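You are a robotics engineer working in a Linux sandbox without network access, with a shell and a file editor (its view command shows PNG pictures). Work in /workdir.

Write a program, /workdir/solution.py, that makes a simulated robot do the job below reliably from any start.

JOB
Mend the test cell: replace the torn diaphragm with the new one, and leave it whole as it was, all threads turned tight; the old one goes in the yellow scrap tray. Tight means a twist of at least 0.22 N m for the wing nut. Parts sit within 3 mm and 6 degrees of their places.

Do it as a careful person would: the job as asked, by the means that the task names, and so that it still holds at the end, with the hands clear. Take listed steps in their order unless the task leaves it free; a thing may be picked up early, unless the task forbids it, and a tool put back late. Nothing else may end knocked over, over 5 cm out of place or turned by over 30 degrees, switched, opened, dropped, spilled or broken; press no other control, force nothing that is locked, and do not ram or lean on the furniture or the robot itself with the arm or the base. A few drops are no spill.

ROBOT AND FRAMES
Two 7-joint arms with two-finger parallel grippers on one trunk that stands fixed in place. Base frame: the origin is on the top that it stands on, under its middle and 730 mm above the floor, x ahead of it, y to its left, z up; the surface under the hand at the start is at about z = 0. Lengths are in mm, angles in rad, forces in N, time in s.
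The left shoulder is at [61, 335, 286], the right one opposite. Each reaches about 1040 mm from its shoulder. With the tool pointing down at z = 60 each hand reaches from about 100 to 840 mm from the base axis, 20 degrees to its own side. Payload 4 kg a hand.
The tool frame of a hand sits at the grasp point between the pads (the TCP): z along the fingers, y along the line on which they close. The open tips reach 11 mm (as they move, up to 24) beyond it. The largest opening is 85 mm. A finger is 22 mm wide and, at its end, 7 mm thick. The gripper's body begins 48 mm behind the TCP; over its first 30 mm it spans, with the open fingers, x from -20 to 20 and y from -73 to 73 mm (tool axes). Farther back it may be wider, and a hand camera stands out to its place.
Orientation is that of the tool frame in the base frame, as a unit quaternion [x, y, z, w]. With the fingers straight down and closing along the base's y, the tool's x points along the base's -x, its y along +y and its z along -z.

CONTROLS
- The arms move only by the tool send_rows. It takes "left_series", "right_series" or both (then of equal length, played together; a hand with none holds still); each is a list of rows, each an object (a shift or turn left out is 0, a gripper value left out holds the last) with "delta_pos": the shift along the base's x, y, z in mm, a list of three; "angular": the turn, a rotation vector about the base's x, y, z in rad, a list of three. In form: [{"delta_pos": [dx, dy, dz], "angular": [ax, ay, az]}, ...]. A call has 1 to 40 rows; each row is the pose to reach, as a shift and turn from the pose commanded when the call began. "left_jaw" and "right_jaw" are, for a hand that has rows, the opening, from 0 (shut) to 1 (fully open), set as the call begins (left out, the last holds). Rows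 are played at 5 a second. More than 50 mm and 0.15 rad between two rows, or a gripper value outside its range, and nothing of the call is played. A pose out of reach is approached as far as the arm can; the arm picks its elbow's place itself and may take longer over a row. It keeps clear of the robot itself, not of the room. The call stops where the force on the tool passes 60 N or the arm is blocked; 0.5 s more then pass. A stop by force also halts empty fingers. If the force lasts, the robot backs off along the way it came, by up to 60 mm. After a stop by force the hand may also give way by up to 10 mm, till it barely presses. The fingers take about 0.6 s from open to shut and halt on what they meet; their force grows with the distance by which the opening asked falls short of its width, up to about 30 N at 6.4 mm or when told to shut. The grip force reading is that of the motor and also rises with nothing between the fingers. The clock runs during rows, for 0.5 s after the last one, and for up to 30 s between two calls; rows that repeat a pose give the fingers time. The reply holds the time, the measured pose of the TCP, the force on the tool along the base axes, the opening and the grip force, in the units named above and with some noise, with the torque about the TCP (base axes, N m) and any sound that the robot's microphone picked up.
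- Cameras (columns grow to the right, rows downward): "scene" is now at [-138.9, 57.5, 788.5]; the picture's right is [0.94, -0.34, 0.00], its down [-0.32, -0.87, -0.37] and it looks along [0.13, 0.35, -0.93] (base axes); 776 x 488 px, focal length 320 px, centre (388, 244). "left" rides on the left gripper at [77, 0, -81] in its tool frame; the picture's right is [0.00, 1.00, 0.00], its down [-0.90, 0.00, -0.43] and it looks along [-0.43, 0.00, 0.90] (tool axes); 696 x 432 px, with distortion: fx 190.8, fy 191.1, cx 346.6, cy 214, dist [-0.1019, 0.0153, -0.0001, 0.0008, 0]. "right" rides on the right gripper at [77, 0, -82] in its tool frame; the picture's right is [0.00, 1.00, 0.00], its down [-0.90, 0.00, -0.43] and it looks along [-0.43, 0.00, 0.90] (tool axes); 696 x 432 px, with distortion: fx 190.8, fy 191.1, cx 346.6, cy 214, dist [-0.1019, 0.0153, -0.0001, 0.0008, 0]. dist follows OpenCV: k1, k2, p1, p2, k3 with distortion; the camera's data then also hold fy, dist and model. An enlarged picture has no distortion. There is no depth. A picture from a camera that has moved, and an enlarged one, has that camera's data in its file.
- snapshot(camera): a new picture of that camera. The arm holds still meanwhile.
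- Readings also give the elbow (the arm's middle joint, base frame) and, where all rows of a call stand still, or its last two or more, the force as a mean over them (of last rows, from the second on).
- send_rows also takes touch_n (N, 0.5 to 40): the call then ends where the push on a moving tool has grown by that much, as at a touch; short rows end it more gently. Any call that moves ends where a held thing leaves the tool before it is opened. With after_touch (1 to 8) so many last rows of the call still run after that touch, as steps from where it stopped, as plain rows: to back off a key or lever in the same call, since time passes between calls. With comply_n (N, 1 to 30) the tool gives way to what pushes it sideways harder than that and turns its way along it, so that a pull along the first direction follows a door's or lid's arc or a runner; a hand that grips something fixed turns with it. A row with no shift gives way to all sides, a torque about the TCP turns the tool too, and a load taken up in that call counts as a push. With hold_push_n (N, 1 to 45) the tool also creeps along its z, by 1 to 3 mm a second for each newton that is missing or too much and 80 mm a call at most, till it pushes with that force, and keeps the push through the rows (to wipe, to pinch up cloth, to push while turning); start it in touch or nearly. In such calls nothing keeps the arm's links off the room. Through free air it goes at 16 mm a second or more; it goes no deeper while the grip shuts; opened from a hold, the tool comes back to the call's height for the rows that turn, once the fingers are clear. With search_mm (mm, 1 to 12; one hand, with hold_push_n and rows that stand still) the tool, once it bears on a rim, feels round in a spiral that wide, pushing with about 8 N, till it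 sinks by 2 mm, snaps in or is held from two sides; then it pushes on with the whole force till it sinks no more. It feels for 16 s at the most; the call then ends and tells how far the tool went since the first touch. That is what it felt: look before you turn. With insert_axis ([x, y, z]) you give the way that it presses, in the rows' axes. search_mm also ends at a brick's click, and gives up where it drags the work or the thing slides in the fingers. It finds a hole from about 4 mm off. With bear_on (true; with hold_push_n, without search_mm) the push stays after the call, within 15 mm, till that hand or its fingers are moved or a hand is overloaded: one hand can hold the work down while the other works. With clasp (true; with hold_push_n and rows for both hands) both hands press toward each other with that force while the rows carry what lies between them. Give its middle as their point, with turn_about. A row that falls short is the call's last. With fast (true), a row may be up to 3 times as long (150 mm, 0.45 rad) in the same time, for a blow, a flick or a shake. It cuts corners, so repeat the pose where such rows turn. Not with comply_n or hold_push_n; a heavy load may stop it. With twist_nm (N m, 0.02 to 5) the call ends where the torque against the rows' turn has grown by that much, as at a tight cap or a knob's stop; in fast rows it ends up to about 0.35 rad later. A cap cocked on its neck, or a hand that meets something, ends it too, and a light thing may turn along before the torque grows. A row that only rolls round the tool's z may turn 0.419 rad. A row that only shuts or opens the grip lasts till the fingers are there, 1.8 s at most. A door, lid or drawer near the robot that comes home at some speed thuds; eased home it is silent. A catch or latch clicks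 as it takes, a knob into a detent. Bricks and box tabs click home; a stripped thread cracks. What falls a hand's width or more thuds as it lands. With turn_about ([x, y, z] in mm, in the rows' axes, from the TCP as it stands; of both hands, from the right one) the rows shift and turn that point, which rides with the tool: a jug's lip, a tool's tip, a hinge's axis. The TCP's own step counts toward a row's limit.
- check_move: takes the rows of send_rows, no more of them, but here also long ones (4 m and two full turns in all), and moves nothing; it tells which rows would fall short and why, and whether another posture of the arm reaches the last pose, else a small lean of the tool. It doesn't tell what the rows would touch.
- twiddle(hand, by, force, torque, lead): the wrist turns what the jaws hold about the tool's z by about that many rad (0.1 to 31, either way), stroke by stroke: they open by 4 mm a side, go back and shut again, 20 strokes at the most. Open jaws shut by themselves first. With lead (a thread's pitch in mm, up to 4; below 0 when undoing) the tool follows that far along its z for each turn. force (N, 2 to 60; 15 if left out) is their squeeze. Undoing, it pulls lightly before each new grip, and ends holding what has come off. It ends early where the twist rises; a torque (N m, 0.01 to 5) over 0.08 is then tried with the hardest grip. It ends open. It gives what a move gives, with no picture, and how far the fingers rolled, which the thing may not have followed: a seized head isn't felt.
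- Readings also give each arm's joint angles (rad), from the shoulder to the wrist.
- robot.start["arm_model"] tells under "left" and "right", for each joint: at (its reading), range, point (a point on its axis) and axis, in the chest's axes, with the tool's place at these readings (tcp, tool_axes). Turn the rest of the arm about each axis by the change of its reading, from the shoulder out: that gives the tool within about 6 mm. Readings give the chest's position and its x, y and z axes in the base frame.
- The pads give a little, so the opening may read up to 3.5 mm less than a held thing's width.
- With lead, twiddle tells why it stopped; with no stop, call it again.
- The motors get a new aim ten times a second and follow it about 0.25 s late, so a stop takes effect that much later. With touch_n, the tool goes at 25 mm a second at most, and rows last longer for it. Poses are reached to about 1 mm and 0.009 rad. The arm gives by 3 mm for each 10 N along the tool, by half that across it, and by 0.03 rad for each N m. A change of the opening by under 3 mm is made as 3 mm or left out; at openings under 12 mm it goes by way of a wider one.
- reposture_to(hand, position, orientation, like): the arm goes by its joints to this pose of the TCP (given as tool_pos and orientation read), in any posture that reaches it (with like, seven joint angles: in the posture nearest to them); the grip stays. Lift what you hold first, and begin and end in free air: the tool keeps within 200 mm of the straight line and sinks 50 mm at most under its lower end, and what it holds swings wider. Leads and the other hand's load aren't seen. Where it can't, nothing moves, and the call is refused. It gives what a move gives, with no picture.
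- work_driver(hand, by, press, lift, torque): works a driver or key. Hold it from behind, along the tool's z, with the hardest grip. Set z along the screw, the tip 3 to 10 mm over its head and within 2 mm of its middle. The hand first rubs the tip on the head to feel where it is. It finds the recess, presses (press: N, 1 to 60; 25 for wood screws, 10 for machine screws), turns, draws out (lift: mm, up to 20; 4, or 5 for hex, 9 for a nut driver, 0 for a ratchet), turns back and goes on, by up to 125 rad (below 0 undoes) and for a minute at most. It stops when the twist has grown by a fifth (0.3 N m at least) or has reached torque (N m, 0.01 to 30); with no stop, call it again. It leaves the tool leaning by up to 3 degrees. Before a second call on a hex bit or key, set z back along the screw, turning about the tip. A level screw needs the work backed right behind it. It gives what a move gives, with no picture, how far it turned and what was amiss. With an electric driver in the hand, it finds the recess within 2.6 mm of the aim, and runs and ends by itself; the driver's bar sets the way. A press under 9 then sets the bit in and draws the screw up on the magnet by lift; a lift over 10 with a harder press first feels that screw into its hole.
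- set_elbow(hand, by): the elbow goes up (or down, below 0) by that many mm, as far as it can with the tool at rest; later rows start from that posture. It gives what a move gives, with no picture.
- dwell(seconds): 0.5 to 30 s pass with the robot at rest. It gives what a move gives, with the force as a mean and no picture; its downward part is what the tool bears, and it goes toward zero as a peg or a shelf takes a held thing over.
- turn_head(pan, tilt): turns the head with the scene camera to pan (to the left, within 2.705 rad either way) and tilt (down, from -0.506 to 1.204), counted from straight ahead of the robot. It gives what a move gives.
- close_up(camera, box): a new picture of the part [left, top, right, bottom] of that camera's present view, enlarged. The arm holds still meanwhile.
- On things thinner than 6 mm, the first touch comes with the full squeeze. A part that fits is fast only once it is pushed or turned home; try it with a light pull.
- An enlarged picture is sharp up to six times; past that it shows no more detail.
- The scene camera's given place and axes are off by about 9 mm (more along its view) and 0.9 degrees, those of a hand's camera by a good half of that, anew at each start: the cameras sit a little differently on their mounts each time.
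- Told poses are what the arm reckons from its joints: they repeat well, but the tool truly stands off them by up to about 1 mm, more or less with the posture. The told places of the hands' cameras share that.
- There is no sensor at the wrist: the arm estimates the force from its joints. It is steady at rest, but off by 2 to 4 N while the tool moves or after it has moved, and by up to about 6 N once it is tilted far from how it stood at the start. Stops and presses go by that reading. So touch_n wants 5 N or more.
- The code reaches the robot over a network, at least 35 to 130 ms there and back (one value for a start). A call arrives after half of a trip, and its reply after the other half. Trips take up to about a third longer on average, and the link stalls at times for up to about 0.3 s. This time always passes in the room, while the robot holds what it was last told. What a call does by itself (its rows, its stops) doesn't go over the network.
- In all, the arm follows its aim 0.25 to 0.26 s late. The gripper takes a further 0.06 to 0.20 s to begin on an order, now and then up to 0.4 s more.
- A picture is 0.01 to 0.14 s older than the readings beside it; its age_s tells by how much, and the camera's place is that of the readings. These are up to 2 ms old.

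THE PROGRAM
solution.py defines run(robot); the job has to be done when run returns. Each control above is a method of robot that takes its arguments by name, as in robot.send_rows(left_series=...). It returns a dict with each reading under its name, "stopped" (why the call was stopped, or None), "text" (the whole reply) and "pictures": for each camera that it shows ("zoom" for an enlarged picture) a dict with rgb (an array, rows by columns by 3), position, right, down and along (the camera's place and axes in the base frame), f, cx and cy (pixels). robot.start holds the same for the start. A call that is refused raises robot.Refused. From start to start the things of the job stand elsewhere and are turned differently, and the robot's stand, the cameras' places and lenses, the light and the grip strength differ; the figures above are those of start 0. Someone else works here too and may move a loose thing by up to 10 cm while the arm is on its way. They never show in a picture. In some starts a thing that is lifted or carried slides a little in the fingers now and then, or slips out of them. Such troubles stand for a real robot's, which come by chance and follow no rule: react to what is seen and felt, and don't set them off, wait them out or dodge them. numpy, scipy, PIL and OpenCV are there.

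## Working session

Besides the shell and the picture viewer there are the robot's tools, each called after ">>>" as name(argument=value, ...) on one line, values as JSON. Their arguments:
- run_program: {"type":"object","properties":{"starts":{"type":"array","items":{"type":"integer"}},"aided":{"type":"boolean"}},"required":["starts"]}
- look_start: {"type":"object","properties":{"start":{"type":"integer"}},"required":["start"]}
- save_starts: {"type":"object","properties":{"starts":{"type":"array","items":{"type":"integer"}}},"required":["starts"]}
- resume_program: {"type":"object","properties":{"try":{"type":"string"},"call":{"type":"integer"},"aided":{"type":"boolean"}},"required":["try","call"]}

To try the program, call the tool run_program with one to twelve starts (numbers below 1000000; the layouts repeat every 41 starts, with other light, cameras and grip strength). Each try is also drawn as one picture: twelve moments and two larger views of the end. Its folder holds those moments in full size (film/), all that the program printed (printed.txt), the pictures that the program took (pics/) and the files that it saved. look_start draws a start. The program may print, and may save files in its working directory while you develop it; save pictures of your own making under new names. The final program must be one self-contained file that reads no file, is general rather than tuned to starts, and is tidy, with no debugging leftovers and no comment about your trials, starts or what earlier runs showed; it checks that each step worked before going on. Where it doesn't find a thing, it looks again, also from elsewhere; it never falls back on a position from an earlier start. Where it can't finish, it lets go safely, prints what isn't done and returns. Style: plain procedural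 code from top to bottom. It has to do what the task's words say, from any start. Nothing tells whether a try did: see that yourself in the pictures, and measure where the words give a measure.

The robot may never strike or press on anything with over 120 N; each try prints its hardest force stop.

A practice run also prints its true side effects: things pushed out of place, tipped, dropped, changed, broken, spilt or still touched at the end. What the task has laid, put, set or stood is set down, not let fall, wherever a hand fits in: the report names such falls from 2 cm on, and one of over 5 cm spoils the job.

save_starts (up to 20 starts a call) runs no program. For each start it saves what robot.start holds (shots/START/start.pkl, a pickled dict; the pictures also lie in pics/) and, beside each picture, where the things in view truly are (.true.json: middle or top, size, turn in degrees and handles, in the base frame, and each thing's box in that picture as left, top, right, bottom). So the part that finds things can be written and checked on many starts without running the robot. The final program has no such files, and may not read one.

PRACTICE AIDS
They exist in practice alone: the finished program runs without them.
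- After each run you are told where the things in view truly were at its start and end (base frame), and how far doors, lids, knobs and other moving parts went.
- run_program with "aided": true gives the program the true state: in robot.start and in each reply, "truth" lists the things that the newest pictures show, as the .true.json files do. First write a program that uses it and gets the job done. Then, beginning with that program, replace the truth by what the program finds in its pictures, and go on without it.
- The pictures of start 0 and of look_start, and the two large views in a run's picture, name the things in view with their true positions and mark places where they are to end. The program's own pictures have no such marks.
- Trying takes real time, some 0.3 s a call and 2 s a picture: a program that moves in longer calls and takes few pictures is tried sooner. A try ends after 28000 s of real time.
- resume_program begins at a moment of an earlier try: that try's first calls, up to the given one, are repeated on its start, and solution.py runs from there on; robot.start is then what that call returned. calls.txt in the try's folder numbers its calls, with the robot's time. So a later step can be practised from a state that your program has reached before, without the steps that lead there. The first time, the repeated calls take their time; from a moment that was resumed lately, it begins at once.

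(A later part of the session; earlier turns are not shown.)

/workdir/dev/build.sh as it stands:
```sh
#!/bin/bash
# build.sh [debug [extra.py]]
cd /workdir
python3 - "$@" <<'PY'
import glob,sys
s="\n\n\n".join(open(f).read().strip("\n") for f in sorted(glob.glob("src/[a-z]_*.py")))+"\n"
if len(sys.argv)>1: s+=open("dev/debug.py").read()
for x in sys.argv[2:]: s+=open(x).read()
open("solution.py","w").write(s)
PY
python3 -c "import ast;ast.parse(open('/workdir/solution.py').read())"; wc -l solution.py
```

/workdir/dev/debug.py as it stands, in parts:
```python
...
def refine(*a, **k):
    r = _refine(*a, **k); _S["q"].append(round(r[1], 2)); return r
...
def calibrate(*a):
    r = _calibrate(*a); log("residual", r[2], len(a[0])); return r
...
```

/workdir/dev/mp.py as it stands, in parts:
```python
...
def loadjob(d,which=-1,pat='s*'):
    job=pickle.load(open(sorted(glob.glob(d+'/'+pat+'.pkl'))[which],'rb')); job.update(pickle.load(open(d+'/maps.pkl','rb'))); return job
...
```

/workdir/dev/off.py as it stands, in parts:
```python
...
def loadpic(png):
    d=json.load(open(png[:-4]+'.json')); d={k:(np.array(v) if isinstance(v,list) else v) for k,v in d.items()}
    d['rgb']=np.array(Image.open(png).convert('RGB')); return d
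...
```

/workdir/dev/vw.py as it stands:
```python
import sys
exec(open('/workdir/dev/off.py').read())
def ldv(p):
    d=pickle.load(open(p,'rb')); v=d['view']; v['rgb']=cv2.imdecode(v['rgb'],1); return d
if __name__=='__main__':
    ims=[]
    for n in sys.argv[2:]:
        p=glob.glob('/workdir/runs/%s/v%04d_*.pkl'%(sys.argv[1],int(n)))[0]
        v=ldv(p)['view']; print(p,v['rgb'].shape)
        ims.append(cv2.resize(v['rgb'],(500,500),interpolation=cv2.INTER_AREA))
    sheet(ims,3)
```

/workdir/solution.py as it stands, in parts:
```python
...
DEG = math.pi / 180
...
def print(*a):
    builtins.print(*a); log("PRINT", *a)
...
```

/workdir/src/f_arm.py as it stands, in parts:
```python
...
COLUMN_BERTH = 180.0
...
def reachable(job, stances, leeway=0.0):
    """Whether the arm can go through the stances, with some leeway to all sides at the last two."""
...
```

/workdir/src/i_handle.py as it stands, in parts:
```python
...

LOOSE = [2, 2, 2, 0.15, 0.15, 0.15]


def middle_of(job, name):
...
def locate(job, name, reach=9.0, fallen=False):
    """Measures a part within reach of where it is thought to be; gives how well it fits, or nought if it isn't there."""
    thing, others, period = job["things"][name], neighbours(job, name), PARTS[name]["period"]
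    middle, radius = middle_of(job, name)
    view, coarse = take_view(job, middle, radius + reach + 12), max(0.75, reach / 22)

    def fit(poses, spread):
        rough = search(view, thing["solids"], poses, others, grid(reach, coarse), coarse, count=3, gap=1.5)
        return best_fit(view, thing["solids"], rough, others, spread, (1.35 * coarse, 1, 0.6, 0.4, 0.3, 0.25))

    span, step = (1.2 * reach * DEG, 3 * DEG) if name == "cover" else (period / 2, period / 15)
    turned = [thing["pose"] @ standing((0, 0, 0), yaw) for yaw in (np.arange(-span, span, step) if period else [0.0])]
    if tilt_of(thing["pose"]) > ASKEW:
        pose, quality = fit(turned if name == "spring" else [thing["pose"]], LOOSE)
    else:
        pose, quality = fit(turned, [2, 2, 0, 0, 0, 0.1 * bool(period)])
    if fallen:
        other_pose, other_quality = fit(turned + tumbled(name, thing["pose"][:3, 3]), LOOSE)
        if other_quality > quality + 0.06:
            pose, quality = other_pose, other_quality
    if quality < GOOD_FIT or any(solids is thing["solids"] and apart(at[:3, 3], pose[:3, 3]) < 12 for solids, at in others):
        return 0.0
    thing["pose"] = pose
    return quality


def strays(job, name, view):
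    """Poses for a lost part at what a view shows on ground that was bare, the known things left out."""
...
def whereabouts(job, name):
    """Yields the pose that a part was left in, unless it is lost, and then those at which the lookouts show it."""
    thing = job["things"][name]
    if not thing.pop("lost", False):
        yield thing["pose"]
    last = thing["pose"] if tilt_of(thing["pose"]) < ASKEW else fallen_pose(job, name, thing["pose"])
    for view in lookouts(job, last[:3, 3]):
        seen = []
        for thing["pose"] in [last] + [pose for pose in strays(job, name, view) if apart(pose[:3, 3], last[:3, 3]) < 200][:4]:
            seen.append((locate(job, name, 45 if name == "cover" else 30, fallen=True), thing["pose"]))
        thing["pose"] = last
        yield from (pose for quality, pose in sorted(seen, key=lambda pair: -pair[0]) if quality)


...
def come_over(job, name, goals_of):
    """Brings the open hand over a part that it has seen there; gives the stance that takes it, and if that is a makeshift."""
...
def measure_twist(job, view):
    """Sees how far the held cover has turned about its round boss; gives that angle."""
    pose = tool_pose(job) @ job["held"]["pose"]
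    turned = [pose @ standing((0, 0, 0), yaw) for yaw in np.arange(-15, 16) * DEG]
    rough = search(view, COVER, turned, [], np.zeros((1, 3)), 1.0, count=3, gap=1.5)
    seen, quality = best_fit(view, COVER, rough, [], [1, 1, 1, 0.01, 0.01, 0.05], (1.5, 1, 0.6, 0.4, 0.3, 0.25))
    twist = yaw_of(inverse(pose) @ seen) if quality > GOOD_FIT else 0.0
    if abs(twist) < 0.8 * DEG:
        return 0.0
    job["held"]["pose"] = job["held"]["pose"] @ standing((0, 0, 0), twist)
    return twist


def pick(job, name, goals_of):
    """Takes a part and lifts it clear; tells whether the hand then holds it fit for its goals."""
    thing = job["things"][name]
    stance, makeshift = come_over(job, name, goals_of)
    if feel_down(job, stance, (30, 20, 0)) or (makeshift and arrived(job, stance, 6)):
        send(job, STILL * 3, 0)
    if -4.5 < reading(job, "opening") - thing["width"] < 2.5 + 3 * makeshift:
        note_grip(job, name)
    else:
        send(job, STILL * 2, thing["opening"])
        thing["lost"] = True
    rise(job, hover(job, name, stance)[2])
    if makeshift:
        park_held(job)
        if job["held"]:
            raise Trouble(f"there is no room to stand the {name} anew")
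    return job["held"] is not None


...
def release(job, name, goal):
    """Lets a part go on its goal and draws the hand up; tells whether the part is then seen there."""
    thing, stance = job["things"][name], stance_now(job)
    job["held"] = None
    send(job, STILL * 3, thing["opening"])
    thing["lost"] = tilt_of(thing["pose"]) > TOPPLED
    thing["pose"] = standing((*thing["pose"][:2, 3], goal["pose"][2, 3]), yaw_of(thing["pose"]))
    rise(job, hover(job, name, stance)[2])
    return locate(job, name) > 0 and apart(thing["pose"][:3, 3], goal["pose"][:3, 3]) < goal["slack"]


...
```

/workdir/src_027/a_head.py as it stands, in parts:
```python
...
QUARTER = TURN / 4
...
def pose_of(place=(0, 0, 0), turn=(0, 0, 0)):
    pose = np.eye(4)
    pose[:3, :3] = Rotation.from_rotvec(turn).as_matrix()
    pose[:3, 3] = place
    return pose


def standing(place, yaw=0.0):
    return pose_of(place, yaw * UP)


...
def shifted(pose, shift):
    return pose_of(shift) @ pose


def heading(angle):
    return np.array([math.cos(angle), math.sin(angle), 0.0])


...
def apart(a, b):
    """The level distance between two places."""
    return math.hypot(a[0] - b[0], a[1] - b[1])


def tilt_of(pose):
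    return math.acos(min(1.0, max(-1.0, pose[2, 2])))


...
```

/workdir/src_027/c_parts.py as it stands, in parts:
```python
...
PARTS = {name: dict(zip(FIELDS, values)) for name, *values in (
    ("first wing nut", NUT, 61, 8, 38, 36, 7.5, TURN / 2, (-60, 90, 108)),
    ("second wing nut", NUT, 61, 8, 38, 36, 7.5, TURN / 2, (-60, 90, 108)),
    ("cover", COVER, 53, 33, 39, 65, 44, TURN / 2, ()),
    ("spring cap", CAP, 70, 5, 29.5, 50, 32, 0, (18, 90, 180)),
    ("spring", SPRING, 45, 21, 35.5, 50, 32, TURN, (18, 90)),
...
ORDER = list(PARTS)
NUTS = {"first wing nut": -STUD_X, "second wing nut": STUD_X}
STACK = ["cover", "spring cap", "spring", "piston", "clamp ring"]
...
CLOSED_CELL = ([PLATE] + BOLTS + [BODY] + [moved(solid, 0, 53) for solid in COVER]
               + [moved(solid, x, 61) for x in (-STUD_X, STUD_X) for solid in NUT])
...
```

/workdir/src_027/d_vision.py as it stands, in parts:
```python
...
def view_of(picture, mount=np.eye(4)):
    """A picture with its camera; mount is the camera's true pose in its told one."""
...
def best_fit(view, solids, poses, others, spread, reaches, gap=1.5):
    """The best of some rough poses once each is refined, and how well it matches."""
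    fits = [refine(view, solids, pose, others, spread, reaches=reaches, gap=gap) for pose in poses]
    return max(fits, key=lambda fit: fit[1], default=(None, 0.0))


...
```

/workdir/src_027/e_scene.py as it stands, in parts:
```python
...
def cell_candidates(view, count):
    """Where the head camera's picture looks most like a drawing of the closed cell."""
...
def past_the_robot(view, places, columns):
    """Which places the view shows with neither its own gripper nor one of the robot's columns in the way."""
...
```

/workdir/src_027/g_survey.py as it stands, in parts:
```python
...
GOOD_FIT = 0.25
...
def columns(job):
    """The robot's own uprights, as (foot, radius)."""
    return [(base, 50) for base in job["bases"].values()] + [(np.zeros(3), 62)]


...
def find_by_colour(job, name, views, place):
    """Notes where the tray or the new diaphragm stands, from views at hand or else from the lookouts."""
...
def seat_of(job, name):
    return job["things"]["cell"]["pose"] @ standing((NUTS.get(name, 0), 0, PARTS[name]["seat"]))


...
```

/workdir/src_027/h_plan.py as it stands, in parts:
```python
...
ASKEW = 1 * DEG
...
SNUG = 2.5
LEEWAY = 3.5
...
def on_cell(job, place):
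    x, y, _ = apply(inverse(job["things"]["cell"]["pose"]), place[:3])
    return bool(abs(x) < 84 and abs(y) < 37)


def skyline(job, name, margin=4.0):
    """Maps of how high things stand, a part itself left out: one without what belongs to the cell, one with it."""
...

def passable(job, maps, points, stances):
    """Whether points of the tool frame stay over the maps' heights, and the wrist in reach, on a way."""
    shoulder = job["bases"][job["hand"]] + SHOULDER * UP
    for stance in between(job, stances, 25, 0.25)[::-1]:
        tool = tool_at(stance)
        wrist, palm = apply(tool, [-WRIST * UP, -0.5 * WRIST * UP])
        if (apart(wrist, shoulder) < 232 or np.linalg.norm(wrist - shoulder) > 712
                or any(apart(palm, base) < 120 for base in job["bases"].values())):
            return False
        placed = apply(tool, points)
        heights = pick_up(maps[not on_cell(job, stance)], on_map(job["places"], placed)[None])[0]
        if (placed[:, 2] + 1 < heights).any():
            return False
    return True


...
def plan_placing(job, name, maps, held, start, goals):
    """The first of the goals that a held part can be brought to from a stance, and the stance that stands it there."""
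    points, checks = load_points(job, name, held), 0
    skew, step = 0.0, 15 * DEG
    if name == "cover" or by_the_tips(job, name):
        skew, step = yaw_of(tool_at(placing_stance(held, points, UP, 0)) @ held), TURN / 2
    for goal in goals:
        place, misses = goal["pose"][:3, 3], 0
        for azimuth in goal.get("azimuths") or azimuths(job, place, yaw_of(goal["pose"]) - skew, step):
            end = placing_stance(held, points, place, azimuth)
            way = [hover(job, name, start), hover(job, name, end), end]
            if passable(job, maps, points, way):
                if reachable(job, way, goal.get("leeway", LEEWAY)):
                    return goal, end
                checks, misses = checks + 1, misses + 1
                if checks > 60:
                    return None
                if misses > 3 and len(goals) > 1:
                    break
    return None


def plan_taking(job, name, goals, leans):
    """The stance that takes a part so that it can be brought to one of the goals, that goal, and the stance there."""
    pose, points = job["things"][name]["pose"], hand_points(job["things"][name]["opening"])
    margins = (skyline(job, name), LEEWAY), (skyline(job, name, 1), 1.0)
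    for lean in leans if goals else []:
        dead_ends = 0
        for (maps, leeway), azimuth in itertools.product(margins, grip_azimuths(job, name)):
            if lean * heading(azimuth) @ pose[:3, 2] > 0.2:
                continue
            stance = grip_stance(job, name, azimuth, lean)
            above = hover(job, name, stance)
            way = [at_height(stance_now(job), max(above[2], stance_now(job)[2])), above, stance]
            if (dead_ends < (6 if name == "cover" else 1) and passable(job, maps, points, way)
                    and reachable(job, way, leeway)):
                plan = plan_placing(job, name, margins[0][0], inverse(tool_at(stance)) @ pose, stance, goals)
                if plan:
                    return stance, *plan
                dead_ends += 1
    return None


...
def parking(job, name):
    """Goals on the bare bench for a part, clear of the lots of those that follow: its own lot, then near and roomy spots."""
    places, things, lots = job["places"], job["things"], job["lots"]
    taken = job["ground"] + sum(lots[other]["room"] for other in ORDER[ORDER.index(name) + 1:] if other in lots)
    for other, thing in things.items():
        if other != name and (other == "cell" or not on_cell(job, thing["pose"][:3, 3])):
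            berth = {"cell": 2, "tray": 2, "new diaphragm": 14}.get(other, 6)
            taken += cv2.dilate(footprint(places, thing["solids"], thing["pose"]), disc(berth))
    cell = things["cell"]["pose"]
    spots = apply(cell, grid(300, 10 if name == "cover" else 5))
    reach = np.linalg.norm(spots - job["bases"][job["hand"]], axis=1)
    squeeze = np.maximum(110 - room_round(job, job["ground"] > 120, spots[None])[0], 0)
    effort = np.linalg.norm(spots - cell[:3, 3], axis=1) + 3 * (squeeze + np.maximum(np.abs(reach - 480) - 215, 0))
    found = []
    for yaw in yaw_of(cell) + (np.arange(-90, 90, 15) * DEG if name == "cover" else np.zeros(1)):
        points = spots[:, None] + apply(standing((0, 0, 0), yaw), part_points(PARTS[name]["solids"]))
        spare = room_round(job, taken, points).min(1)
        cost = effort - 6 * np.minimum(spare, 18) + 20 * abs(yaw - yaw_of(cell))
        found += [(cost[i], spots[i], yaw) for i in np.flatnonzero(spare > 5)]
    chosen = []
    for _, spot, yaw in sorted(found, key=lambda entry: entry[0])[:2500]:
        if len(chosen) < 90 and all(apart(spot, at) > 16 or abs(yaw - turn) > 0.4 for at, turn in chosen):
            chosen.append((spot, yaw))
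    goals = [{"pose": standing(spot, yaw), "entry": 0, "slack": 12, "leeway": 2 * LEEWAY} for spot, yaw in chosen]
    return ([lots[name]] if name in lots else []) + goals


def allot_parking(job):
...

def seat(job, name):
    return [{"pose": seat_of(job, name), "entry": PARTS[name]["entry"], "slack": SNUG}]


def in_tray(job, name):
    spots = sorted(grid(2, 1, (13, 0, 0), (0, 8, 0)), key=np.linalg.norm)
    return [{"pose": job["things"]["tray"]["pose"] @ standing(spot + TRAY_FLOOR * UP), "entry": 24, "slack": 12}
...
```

```bash
cd /workdir; cp -r src src_028; python3 - <<'E'
import re
def sub(f,a,b):
    s=open(f).read(); assert s.count(a)==1,(f,a,s.count(a)); open(f,'w').write(s.replace(a,b))
h='src/h_plan.py'
sub(h,'''def passable(job, maps, points, stances):
    """Whether points of the tool frame stay over the maps' heights, and the wrist in reach, on a way."""''',
'''def passable(job, maps, points, stances, grace=0.0):
    """Whether points of the tool frame stay over the maps' heights on a way, and the wrist in reach but for a grace."""''')
sub(h,'''        if (apart(wrist, shoulder) < 232 or np.linalg.norm(wrist - shoulder) > 712
                or any(apart(palm, base) < 120 for base in job["bases"].values())):''',
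'''        if (apart(wrist, shoulder) < 232 - grace or np.linalg.norm(wrist - shoulder) > 712 + grace
                or any(apart(palm, base) < 120 - grace for base in job["bases"].values())):''')
sub(h,'''    margins = (skyline(job, name), LEEWAY), (skyline(job, name, 1), 1.0)''',
'''    margins = (skyline(job, name), LEEWAY, 0.0), (skyline(job, name, 1), 1.0, 6.0)''')
sub(h,'''for (maps, leeway), azimuth in''','''for (maps, leeway, grace), azimuth in''')
sub(h,'''passable(job, maps, points, way)
                    and reachable(job, way, leeway)):''','''passable(job, maps, points, way, grace)
                    and reachable(job, way, leeway)):''')
sub(h,'''np.maximum(np.abs(reach - 480) - 215, 0))''','''np.maximum(np.abs(reach - 472) - 207, 0))''')
sub(h,'''    goals = [{"pose": standing(spot, yaw), "entry": 0, "slack": 12, "leeway": 2 * LEEWAY} for spot, yaw in chosen]
    return ([lots[name]] if name in lots else []) + goals
''','''    goals = [{"pose": standing(spot, yaw), "entry": 0, "slack": 12, "leeway": 2 * LEEWAY} for spot, yaw in chosen]
    return [goal for goal in ([lots[name]] if name in lots else []) + goals
            if all(apart(goal["pose"][:3, 3], spot) > 25 for spot in things[name].get("awkward", []))]
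''')
sub(h,'''            if plan:
                return plan[0], makeshift
    return None
''','''            if plan:
                return plan[0], makeshift
    return None
''')
sub(h,'''def seat(job, name):
    return [{"pose": seat_of(job, name), "entry": PARTS[name]["entry"], "slack": SNUG}]
''','''def seat(job, name):
    """A part's seat as a goal, drawn toward where the hand saw the parts as it took them out."""
    pose = seat_of(job, name)
    offset = np.median([job["things"][other]["first seen"] for other in STACK], 0) - pose[:3, 3]
    return [{"pose": shifted(pose, offset * (0.6, 0.6, 0)), "entry": PARTS[name]["entry"], "slack": SNUG}]
''')
i='src/i_handle.py'
sub(i,'''        if other_quality > quality + 0.06:
            pose, quality = other_pose, other_quality
''','''        if other_quality > quality + 0.06:
            pose, quality = other_pose, other_quality
    elif pose is not None and on_cell(job, middle) and name not in NUTS:
        other_pose, other_quality = best_fit(view, thing["solids"], [pose], others, LOOSE, (1.5, 1, 0.6, 0.4, 0.3, 0.25))
        if other_quality > quality + 0.1 and tilt_of(other_pose) > 2.5 * ASKEW:
            pose, quality = other_pose, other_quality
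''')
sub(i,'''    stance, makeshift = come_over(job, name, goals_of)
''','''    stance, makeshift = come_over(job, name, goals_of)
    thing.setdefault("first seen", thing["pose"][:3, 3])
    if makeshift and tilt_of(thing["pose"]) < ASKEW:
        thing["awkward"] = thing.get("awkward", []) + [thing["pose"][:3, 3]]
''')
sub(i,'''    return locate(job, name) > 0 and apart(thing["pose"][:3, 3], goal["pose"][:3, 3]) < goal["slack"]
''','''    return (locate(job, name) > 0 and tilt_of(thing["pose"]) < ASKEW
            and apart(thing["pose"][:3, 3], goal["pose"][:3, 3]) < goal["slack"])
''')
sub(i,'''tells whether the part is then seen there."""''','''tells whether the part is then seen there, and level."""''')
E
cat dev/mock.py | head -120
```

```text
# runs the built (debug) solution against a crude robot, to catch Python errors
import sys,os,time,glob,pickle
os.makedirs('/tmp/mk',exist_ok=True); os.chdir('/tmp/mk')
exec(compile(open('/workdir/solution.py').read(),'solution.py','exec'))
import builtins
class Mock:
    class Refused(Exception): pass
    def __init__(s,st): s.start=st; s.T=None; s.o=85; s.az=0; s.n=0; s.c=0; s.rows=0; s.j3=0
    def rep(s,stop=None):
        j7=s.az-bearing(s.T[:3,3]-(60,-330,0))
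        return {'right_tool_pos':s.T[:3,3].tolist(),'right_orientation':Rotation.from_matrix(s.T[:3,:3]).as_quat().tolist(),'right_opening':s.o,'right_joint angles':[0,0,s.j3-.27*(j7+.61),0,0,0,j7],'right_elbow':[0,0,600],'right_ft_torque':[0,0,1*(s.o<20)],'right_wrist_force':[0,0,0],'stopped':stop,'text':'','time':0}
    def reposture_to(s,**k): s.j3=-.65; return s.rep()
    def snapshot(s,camera): return dict(s.rep(),pictures={'right':s.pic(LENS['rgb'],LENS['focal'][0],LENS['centre'],LENS['dist'])})
    def close_up(s,camera,box): return dict(s.rep(),pictures={'zoom':s.pic(np.random.randint(90,110,(432,432,3)).astype(np.uint8),190*432/(box[2]-box[0]),(216,216),None)})
    def pic(s,rgb,f,c,dist):
        P=s.T@LENS['pose']; return dict(rgb=rgb,right=P[:3,0],down=P[:3,1],along=P[:3,2],position=P[:3,3],f=f,cx=c[0],cy=c[1],dist=dist)
    def send_rows(s,right_series,right_jaw=None,**k):
        assert 0<len(right_series)<=40; s.n+=1; s.rows+=len(right_series)
        last=(np.zeros(3),np.zeros(3))
        for r in right_series:
            now=(np.array(r['delta_pos']),np.array(r.get('angular',[0,0,0.]))); da=now[1]-last[1]
            assert np.linalg.norm(now[0]-last[0])<=50 and (np.linalg.norm(da)<=.15 or (np.linalg.norm(da[:2])<1e-6 and abs(da[2])<.419)),(now,last); last=now
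        r=right_series[-1]; a=np.array(r.get('angular',[0,0,0.])); s.T=s.T.copy()
        s.T[:3,:3]=Rotation.from_rotvec(a).as_matrix()@s.T[:3,:3]; s.T[:3,3]+=r['delta_pos']; s.az+=a[2]
        if right_jaw is not None: s.o=max(right_jaw*85,JOB['things'][cur[0]]['width'] if right_jaw==0 else 0)
        if JOB['held'] and k=={} and RNG.random()<SLIP: s.o=0
        if k.get('touch_n') in(6,10): s.T[2,3]+=6; return s.rep('t')
        if k.get('twist_nm') and JOB['things'][cur[0]]['pose'][2,3]<61.3: return s.rep('t')
        return s.rep()
    def check_move(s,right_series):
        assert len(right_series)<=40; s.c+=1
        for r in right_series:
            T=s.T.copy(); T[:3,:3]=Rotation.from_rotvec(r['angular']).as_matrix()@T[:3,:3]; T[:3,3]+=r['delta_pos']; p=apply(T,-155*UP)
            if not 230<apart(apply(T,-310*UP),(60,-330))<720 or apart(p,(61,335))<135 or p[0]<-135: return {'right hand would fall short':1,'text':'fall short'}
        return {'text':''}
cur=[None]; RNG=np.random.default_rng(1); SLIP=float(os.environ.get('SLIP',0)); MISS=float(os.environ.get('MISS',0))
_loc=locate
def locate(job,name,reach=9,fallen=False):
    cur[0]=name; p=job['things'][name]['pose']
    if os.environ.get('REAL'): _loc(job,name,reach,fallen); job['things'][name]['pose']=p
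    return RNG.random()>MISS
def comes_off(job): return JOB['things'][cur[0]]['pose'][2,3]>68.1
def tray_has_moved(job): return False
for s in sys.argv[1:]:
    d='/workdir/runs/019_start'+s; t0=time.time()
    J=pickle.load(open(sorted(glob.glob(d+'/s*.pkl'))[0],'rb')); J.update(pickle.load(open(d+'/maps.pkl','rb'))); LENS=J['lens']
    for n,t in J['things'].items():
        if n in PARTS: J['things'][n]=dict(PARTS[n],pose=t['pose'])
    R=Mock(pickle.load(open(f'/workdir/shots/{s}/start.pkl','rb'))); c=J['things']['cell']['pose'][:3,3]
    R.az=bearing(c-(60,-330,0))-.6; R.T=tool_at(np.r_[c[:2],240,R.az,0])
    def survey(job):
        global JOB; JOB=job; job.update({k:J[k] for k in ('things','places','ground','bare','lens','mount')}); job['readings'].update(R.rep()); _S['job']=job
    run(R)
    builtins.print(s,R.n,R.c,R.rows,round(time.time()-t0,1))
```

```bash
cd /workdir; dev/build.sh; python3 - <<'E'
import ast,re
s=open('/workdir/solution.py').read(); t=ast.parse(s)
names=[n.name for n in t.body if isinstance(n,(ast.FunctionDef,ast.ClassDef))]+[x.id for n in t.body if isinstance(n,ast.Assign) for x in n.targets if isinstance(x,ast.Name)]
for n in names:
    if len(re.findall(r'\b%s\b'%n,s))<2: print('unused',n)
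print([ (i+1,len(l)) for i,l in enumerate(s.split('\n')) if len(l)>120], len(s.split('\n')))
E
python3 -m pyflakes solution.py 2>&1 | head; cat > dev/t20.py <<'E'
import sys
exec(open('/workdir/dev/vw.py').read().split('if __name__')[0])
for p in ('028_start54/v0414','028_start54/v0305','028_start77/v0471','028_start43/v0304'):
    d=ldv(glob.glob('/workdir/runs/'+p+'*')[0]); job=d['state']; take_view=lambda *a:d['view']
    print(locate(job,'clamp ring'),tilt_of(job['things']['clamp ring']['pose'])/DEG,job['things']['clamp ring']['pose'][:3,3])
E
python3 dev/t20.py; dev/build.sh debug; SLIP=0.02 MISS=0.1 python3 dev/mock.py 0 36 2>&1 | tail -20; grep -c -E "DEBUGERR|Traceback" /tmp/mk/log.txt
```

```text
1716 solution.py
[(443, 125), (445, 122), (464, 124), (540, 133), (674, 124), (737, 123), (785, 121), (952, 122), (1083, 123), (1160, 125), (1191, 127), (1245, 121), (1265, 121), (1268, 124), (1292, 126), (1308, 126), (1499, 122)] 1717
python3.13: No module named pyflakes
0.5089076990969152 4.161115767713406 [227.01 228.08  41.52]
0.5270900415232709 0.0 [225.15 224.85  39.  ]
0.5615788414376568 0.0 [190.84 262.14  39.  ]
0.5261942369903844 0.0 [224.99 226.68  39.  ]
1841 solution.py
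The first wing nut has slipped out of the fingers.
The test cell is mended and the torn diaphragm lies in the tray.
0 468 85 3080 11.6
The spring cap has slipped out of the fingers.
The spring cap has slipped out of the fingers.
The test cell is mended and the torn diaphragm lies in the tray.
36 469 81 3156 12.4
0
```

```bash
cd /workdir; grep -n '.\{121,\}' src/*.py
```

```text
src/d_vision.py:186:        numbers = least_squares(misfit, numbers, loss="soft_l1", f_scale=0.15, x_scale=[1, 1, 0.01] + [1] * 3 + [0.01] * 3).x
src/d_vision.py:188:    quality = np.median([refine(view, solids, guesses[0], [], np.zeros(6), reaches=(0.3,), gap=3.0)[1] for view in views])
src/e_scene.py:6:    rays = np.c_[(np.asarray(pixels) + 0.5 - view["centre"]) / view["focal"], np.ones(len(pixels))] @ view["pose"][:3, :3].T
src/e_scene.py:82:        shown &= (passing[..., 2] > 22) | ((np.abs(passing[..., 1]) < 30) & (passing[..., 2] > -35)) | (np.abs(passing[..., 1]) > 90)
src/f_arm.py:63:        least = min(COLUMN_BERTH, apart(start, foot) + 0.6 * share * length, apart(goal, foot) + 0.6 * (1 - share) * length)
src/f_arm.py:126:    spare = [stance + np.r_[leeway * heading(i * QUARTER), 0, 0] for stance in stances[:-3:-1] for i in range(4) if leeway]
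src/f_arm.py:174:    """How far the third joint is from where it holds the elbow away from the robot's middle; the arm reaches most so."""
src/g_survey.py:121:            job["things"][name] = dict(PARTS.get(name, {}), solids=solids, pose=min(found, key=lambda patch: patch[0])[1])
src/h_plan.py:109:    """The stance that stands a held part at a place, as upright as the hand can lean and with no point under the place."""
src/h_plan.py:186:    """Goals on the bare bench for a part, clear of the lots of those that follow: its own lot, then near and roomy spots."""
src/h_plan.py:217:        parked = {other: dict(things[other], pose=lots[other]["pose"]) for other in ORDER[:ORDER.index(name)] if other in lots}
src/i_handle.py:30:    """Measures a part within reach of where it is thought to be; gives how well it fits, or nought if it isn't there."""
src/i_handle.py:50:        other_pose, other_quality = best_fit(view, thing["solids"], [pose], others, LOOSE, (1.5, 1, 0.6, 0.4, 0.3, 0.25))
src/i_handle.py:53:    if quality < GOOD_FIT or any(solids is thing["solids"] and apart(at[:3, 3], pose[:3, 3]) < 12 for solids, at in others):
src/i_handle.py:77:        for thing["pose"] in [last] + [pose for pose in strays(job, name, view) if apart(pose[:3, 3], last[:3, 3]) < 200][:4]:
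src/i_handle.py:93:    """Brings the open hand over a part that it has seen there; gives the stance that takes it, and if that is a makeshift."""
src/j_nuts.py:16:        way = [over, middle, middle + (0, 0, 13, QUARTER + spare, 0), middle - (0, 0, 0, QUARTER + 0.22, 0), middle, over]
```

```bash
cd /workdir; python3 - <<'E'
def sub(f,a,b):
    f='src/'+f+'.py'; s=open(f).read(); assert s.count(a)==1,(f,a,s.count(a)); open(f,'w').write(s.replace(a,b))
sub('d_vision','''        numbers = least_squares(misfit, numbers, loss="soft_l1", f_scale=0.15, x_scale=[1, 1, 0.01] + [1] * 3 + [0.01] * 3).x
''','''        numbers = least_squares(misfit, numbers, loss="soft_l1", f_scale=0.15,
                                x_scale=[1, 1, 0.01, 1, 1, 1, 0.01, 0.01, 0.01]).x
''')
sub('d_vision','''    quality = np.median([refine(view, solids, guesses[0], [], np.zeros(6), reaches=(0.3,), gap=3.0)[1] for view in views])
    return guesses[0], pose_of(numbers[3:6], numbers[6:]), quality
''','''    qualities = [refine(view, solids, guesses[0], [], np.zeros(6), reaches=(0.3,), gap=3.0)[1] for view in views]
    return guesses[0], pose_of(numbers[3:6], numbers[6:]), np.median(qualities)
''')
sub('e_scene','''    rays = np.c_[(np.asarray(pixels) + 0.5 - view["centre"]) / view["focal"], np.ones(len(pixels))] @ view["pose"][:3, :3].T
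    eye = view["pose"][:3, 3]
''','''    flat = (np.asarray(pixels) + 0.5 - view["centre"]) / view["focal"]
    rays, eye = np.c_[flat, np.ones(len(pixels))] @ view["pose"][:3, :3].T, view["pose"][:3, 3]
''')
sub('e_scene','''        shown &= (passing[..., 2] > 22) | ((np.abs(passing[..., 1]) < 30) & (passing[..., 2] > -35)) | (np.abs(passing[..., 1]) > 90)
''','''        aside, ahead = np.abs(passing[..., 1]), passing[..., 2]
        shown &= (ahead > 22) | ((aside < 30) & (ahead > -35)) | (aside > 90)
''')
sub('f_arm','''        least = min(COLUMN_BERTH, apart(start, foot) + 0.6 * share * length, apart(goal, foot) + 0.6 * (1 - share) * length)
''','''        least = min(COLUMN_BERTH, apart(start, foot) + 0.6 * share * length,
                    apart(goal, foot) + 0.6 * (1 - share) * length)
''')
sub('f_arm','''    spare = [stance + np.r_[leeway * heading(i * QUARTER), 0, 0] for stance in stances[:-3:-1] for i in range(4) if leeway]
''','''    spare = [stance + np.r_[leeway * heading(i * QUARTER), 0, 0]
             for stance in stances[:-3:-1] for i in range(4) if leeway]
''')
sub('f_arm','''"""How far the third joint is from where it holds the elbow away from the robot's middle; the arm reaches most so."""''','''"""How far the third joint is from the arm's best posture, with the elbow away from the robot's middle."""''')
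sub('g_survey','''            job["things"][name] = dict(PARTS.get(name, {}), solids=solids, pose=min(found, key=lambda patch: patch[0])[1])
''','''            pose = min(found, key=lambda patch: patch[0])[1]
            job["things"][name] = dict(PARTS.get(name, {}), solids=solids, pose=pose)
''')
sub('h_plan','''"""The stance that stands a held part at a place, as upright as the hand can lean and with no point under the place."""''','''"""The stance that stands a held part at a place, as upright as the hand can lean, with no point lower."""''')
sub('h_plan','''"""Goals on the bare bench for a part, clear of the lots of those that follow: its own lot, then near and roomy spots."""''','''"""Goals on the bare bench for a part, clear of later parts' lots: its own lot, then near and roomy spots."""''')
sub('h_plan','''        parked = {other: dict(things[other], pose=lots[other]["pose"]) for other in ORDER[:ORDER.index(name)] if other in lots}
''','''        parked = {other: dict(things[other], pose=lots[other]["pose"])
                  for other in ORDER[:ORDER.index(name)] if other in lots}
''')
sub('i_handle','''"""Measures a part within reach of where it is thought to be; gives how well it fits, or nought if it isn't there."""''','''"""Measures a part within reach of where it is thought to be; gives how well it fits, or nought if it is gone."""''')
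sub('i_handle','''        other_pose, other_quality = best_fit(view, thing["solids"], [pose], others, LOOSE, (1.5, 1, 0.6, 0.4, 0.3, 0.25))
''','''        other_pose, other_quality = best_fit(view, thing["solids"], [pose], others, LOOSE, CLOSING_IN)
''')
sub('i_handle','''[1, 1, 1, 0.01, 0.01, 0.05], (1.5, 1, 0.6, 0.4, 0.3, 0.25))''','''[1, 1, 1, 0.01, 0.01, 0.05], CLOSING_IN)''')
sub('i_handle','''LOOSE = [2, 2, 2, 0.15, 0.15, 0.15]
''','''LOOSE = [2, 2, 2, 0.15, 0.15, 0.15]
CLOSING_IN = (1.5, 1, 0.6, 0.4, 0.3, 0.25)
''')
sub('i_handle','''    if quality < GOOD_FIT or any(solids is thing["solids"] and apart(at[:3, 3], pose[:3, 3]) < 12 for solids, at in others):
''','''    twins = [at[:3, 3] for solids, at in others if solids is thing["solids"]]
    if quality < GOOD_FIT or any(apart(twin, pose[:3, 3]) < 12 for twin in twins):
''')
sub('i_handle','''        seen = []
        for thing["pose"] in [last] + [pose for pose in strays(job, name, view) if apart(pose[:3, 3], last[:3, 3]) < 200][:4]:
''','''        seen, near = [], [pose for pose in strays(job, name, view) if apart(pose[:3, 3], last[:3, 3]) < 200]
        for thing["pose"] in [last] + near[:4]:
''')
sub('i_handle','''"""Brings the open hand over a part that it has seen there; gives the stance that takes it, and if that is a makeshift."""''','''"""Brings the open hand over a part and sees it there; gives the stance that takes it, and if it is a makeshift."""''')
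sub('j_nuts','''        way = [over, middle, middle + (0, 0, 13, QUARTER + spare, 0), middle - (0, 0, 0, QUARTER + 0.22, 0), middle, over]
''','''        ends = middle + (0, 0, 13, QUARTER + spare, 0), middle - (0, 0, 0, QUARTER + 0.22, 0)
        way = [over, middle, *ends, middle, over]
''')
E
grep -n '.\{121,\}' src/*.py; python3 dev/t20.py; dev/build.sh debug; SLIP=0.02 MISS=0.1 python3 dev/mock.py 0 36 2>&1 | tail -20; grep -c -E "DEBUGERR|Traceback" /tmp/mk/log.txt; ls dev
```

```text
0.5089076990969152 4.161115767713406 [227.01 228.08  41.52]
0.5270900415232709 0.0 [225.15 224.85  39.  ]
0.5615788414376568 0.0 [190.84 262.14  39.  ]
0.5261942369903844 0.0 [224.99 226.68  39.  ]
1850 solution.py
The first wing nut has slipped out of the fingers.
The test cell is mended and the torn diaphragm lies in the tray.
0 468 85 3080 11.7
The spring cap has slipped out of the fingers.
The spring cap has slipped out of the fingers.
The test cell is mended and the torn diaphragm lies in the tray.
36 469 81 3156 12.3
0
al.py
build.sh
cal.py
cal2.py
debug.py
dq.py
e1.py
e2.py
e3.py
e4.py
e5.py
e6.py
e7.py
e8.py
e9.py
el.py
fits.sh
g1.py
g2.py
g3.py
g4.py
g5.py
g6.py
g7.py
g8.py
g9.py
harness.py
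lg.sh
lib0.py
lim.py
mk.sh
mock.py
mont.py
mp.py
off.py
q.py
reach.pkl
rep.py
res.py
sag.py
st.py
st1.py
st2.py
sumchk.py
t17.py
t18.py
t19.py
t20.py
tw.py
vis0.py
vw.py
```

```bash
cd /workdir; cat > dev/t21.py <<'E'
exec(open('/workdir/dev/mp.py').read().split('if __name__')[0])
exec(open('/workdir/dev/vw.py').read().split('if __name__')[0])
st=pickle.load(open('/workdir/shots/13/start.pkl','rb'))
print([(round(s,2),p[:3,3]) for s,p in cell_candidates(view_of(st['pictures']['scene']),2)])
job=loadjob('/workdir/runs/028_start54',0,'s0053*')
v=ldv(glob.glob('/workdir/runs/028_start54/v0056*')[0])['view']
print(past_the_robot(v,job['places'],columns(job)).sum())
print(calibrate([v,dict(v)],CLOSED_CELL,[job['things']['cell']['pose']]*2)[2])
W=[view_of(loadpic(p),job['mount']) for p in sorted(glob.glob('/workdir/runs/028_start54/pics/*_right.png'))[1:8]]
for n in('tray','new diaphragm'): find_by_colour(job,n,W,np.zeros(3)); print(job['things'][n]['pose'][:3,3])
E
python3 dev/t21.py
```

```text
[(0.69, array([234.77, 223.21,   0.  ])), (0.47, array([-362.85,  204.22,    0.  ]))]
4826
0.5667054840904692
[392.44 349.52   0.  ]
[ 36.94 135.02   0.  ]
```

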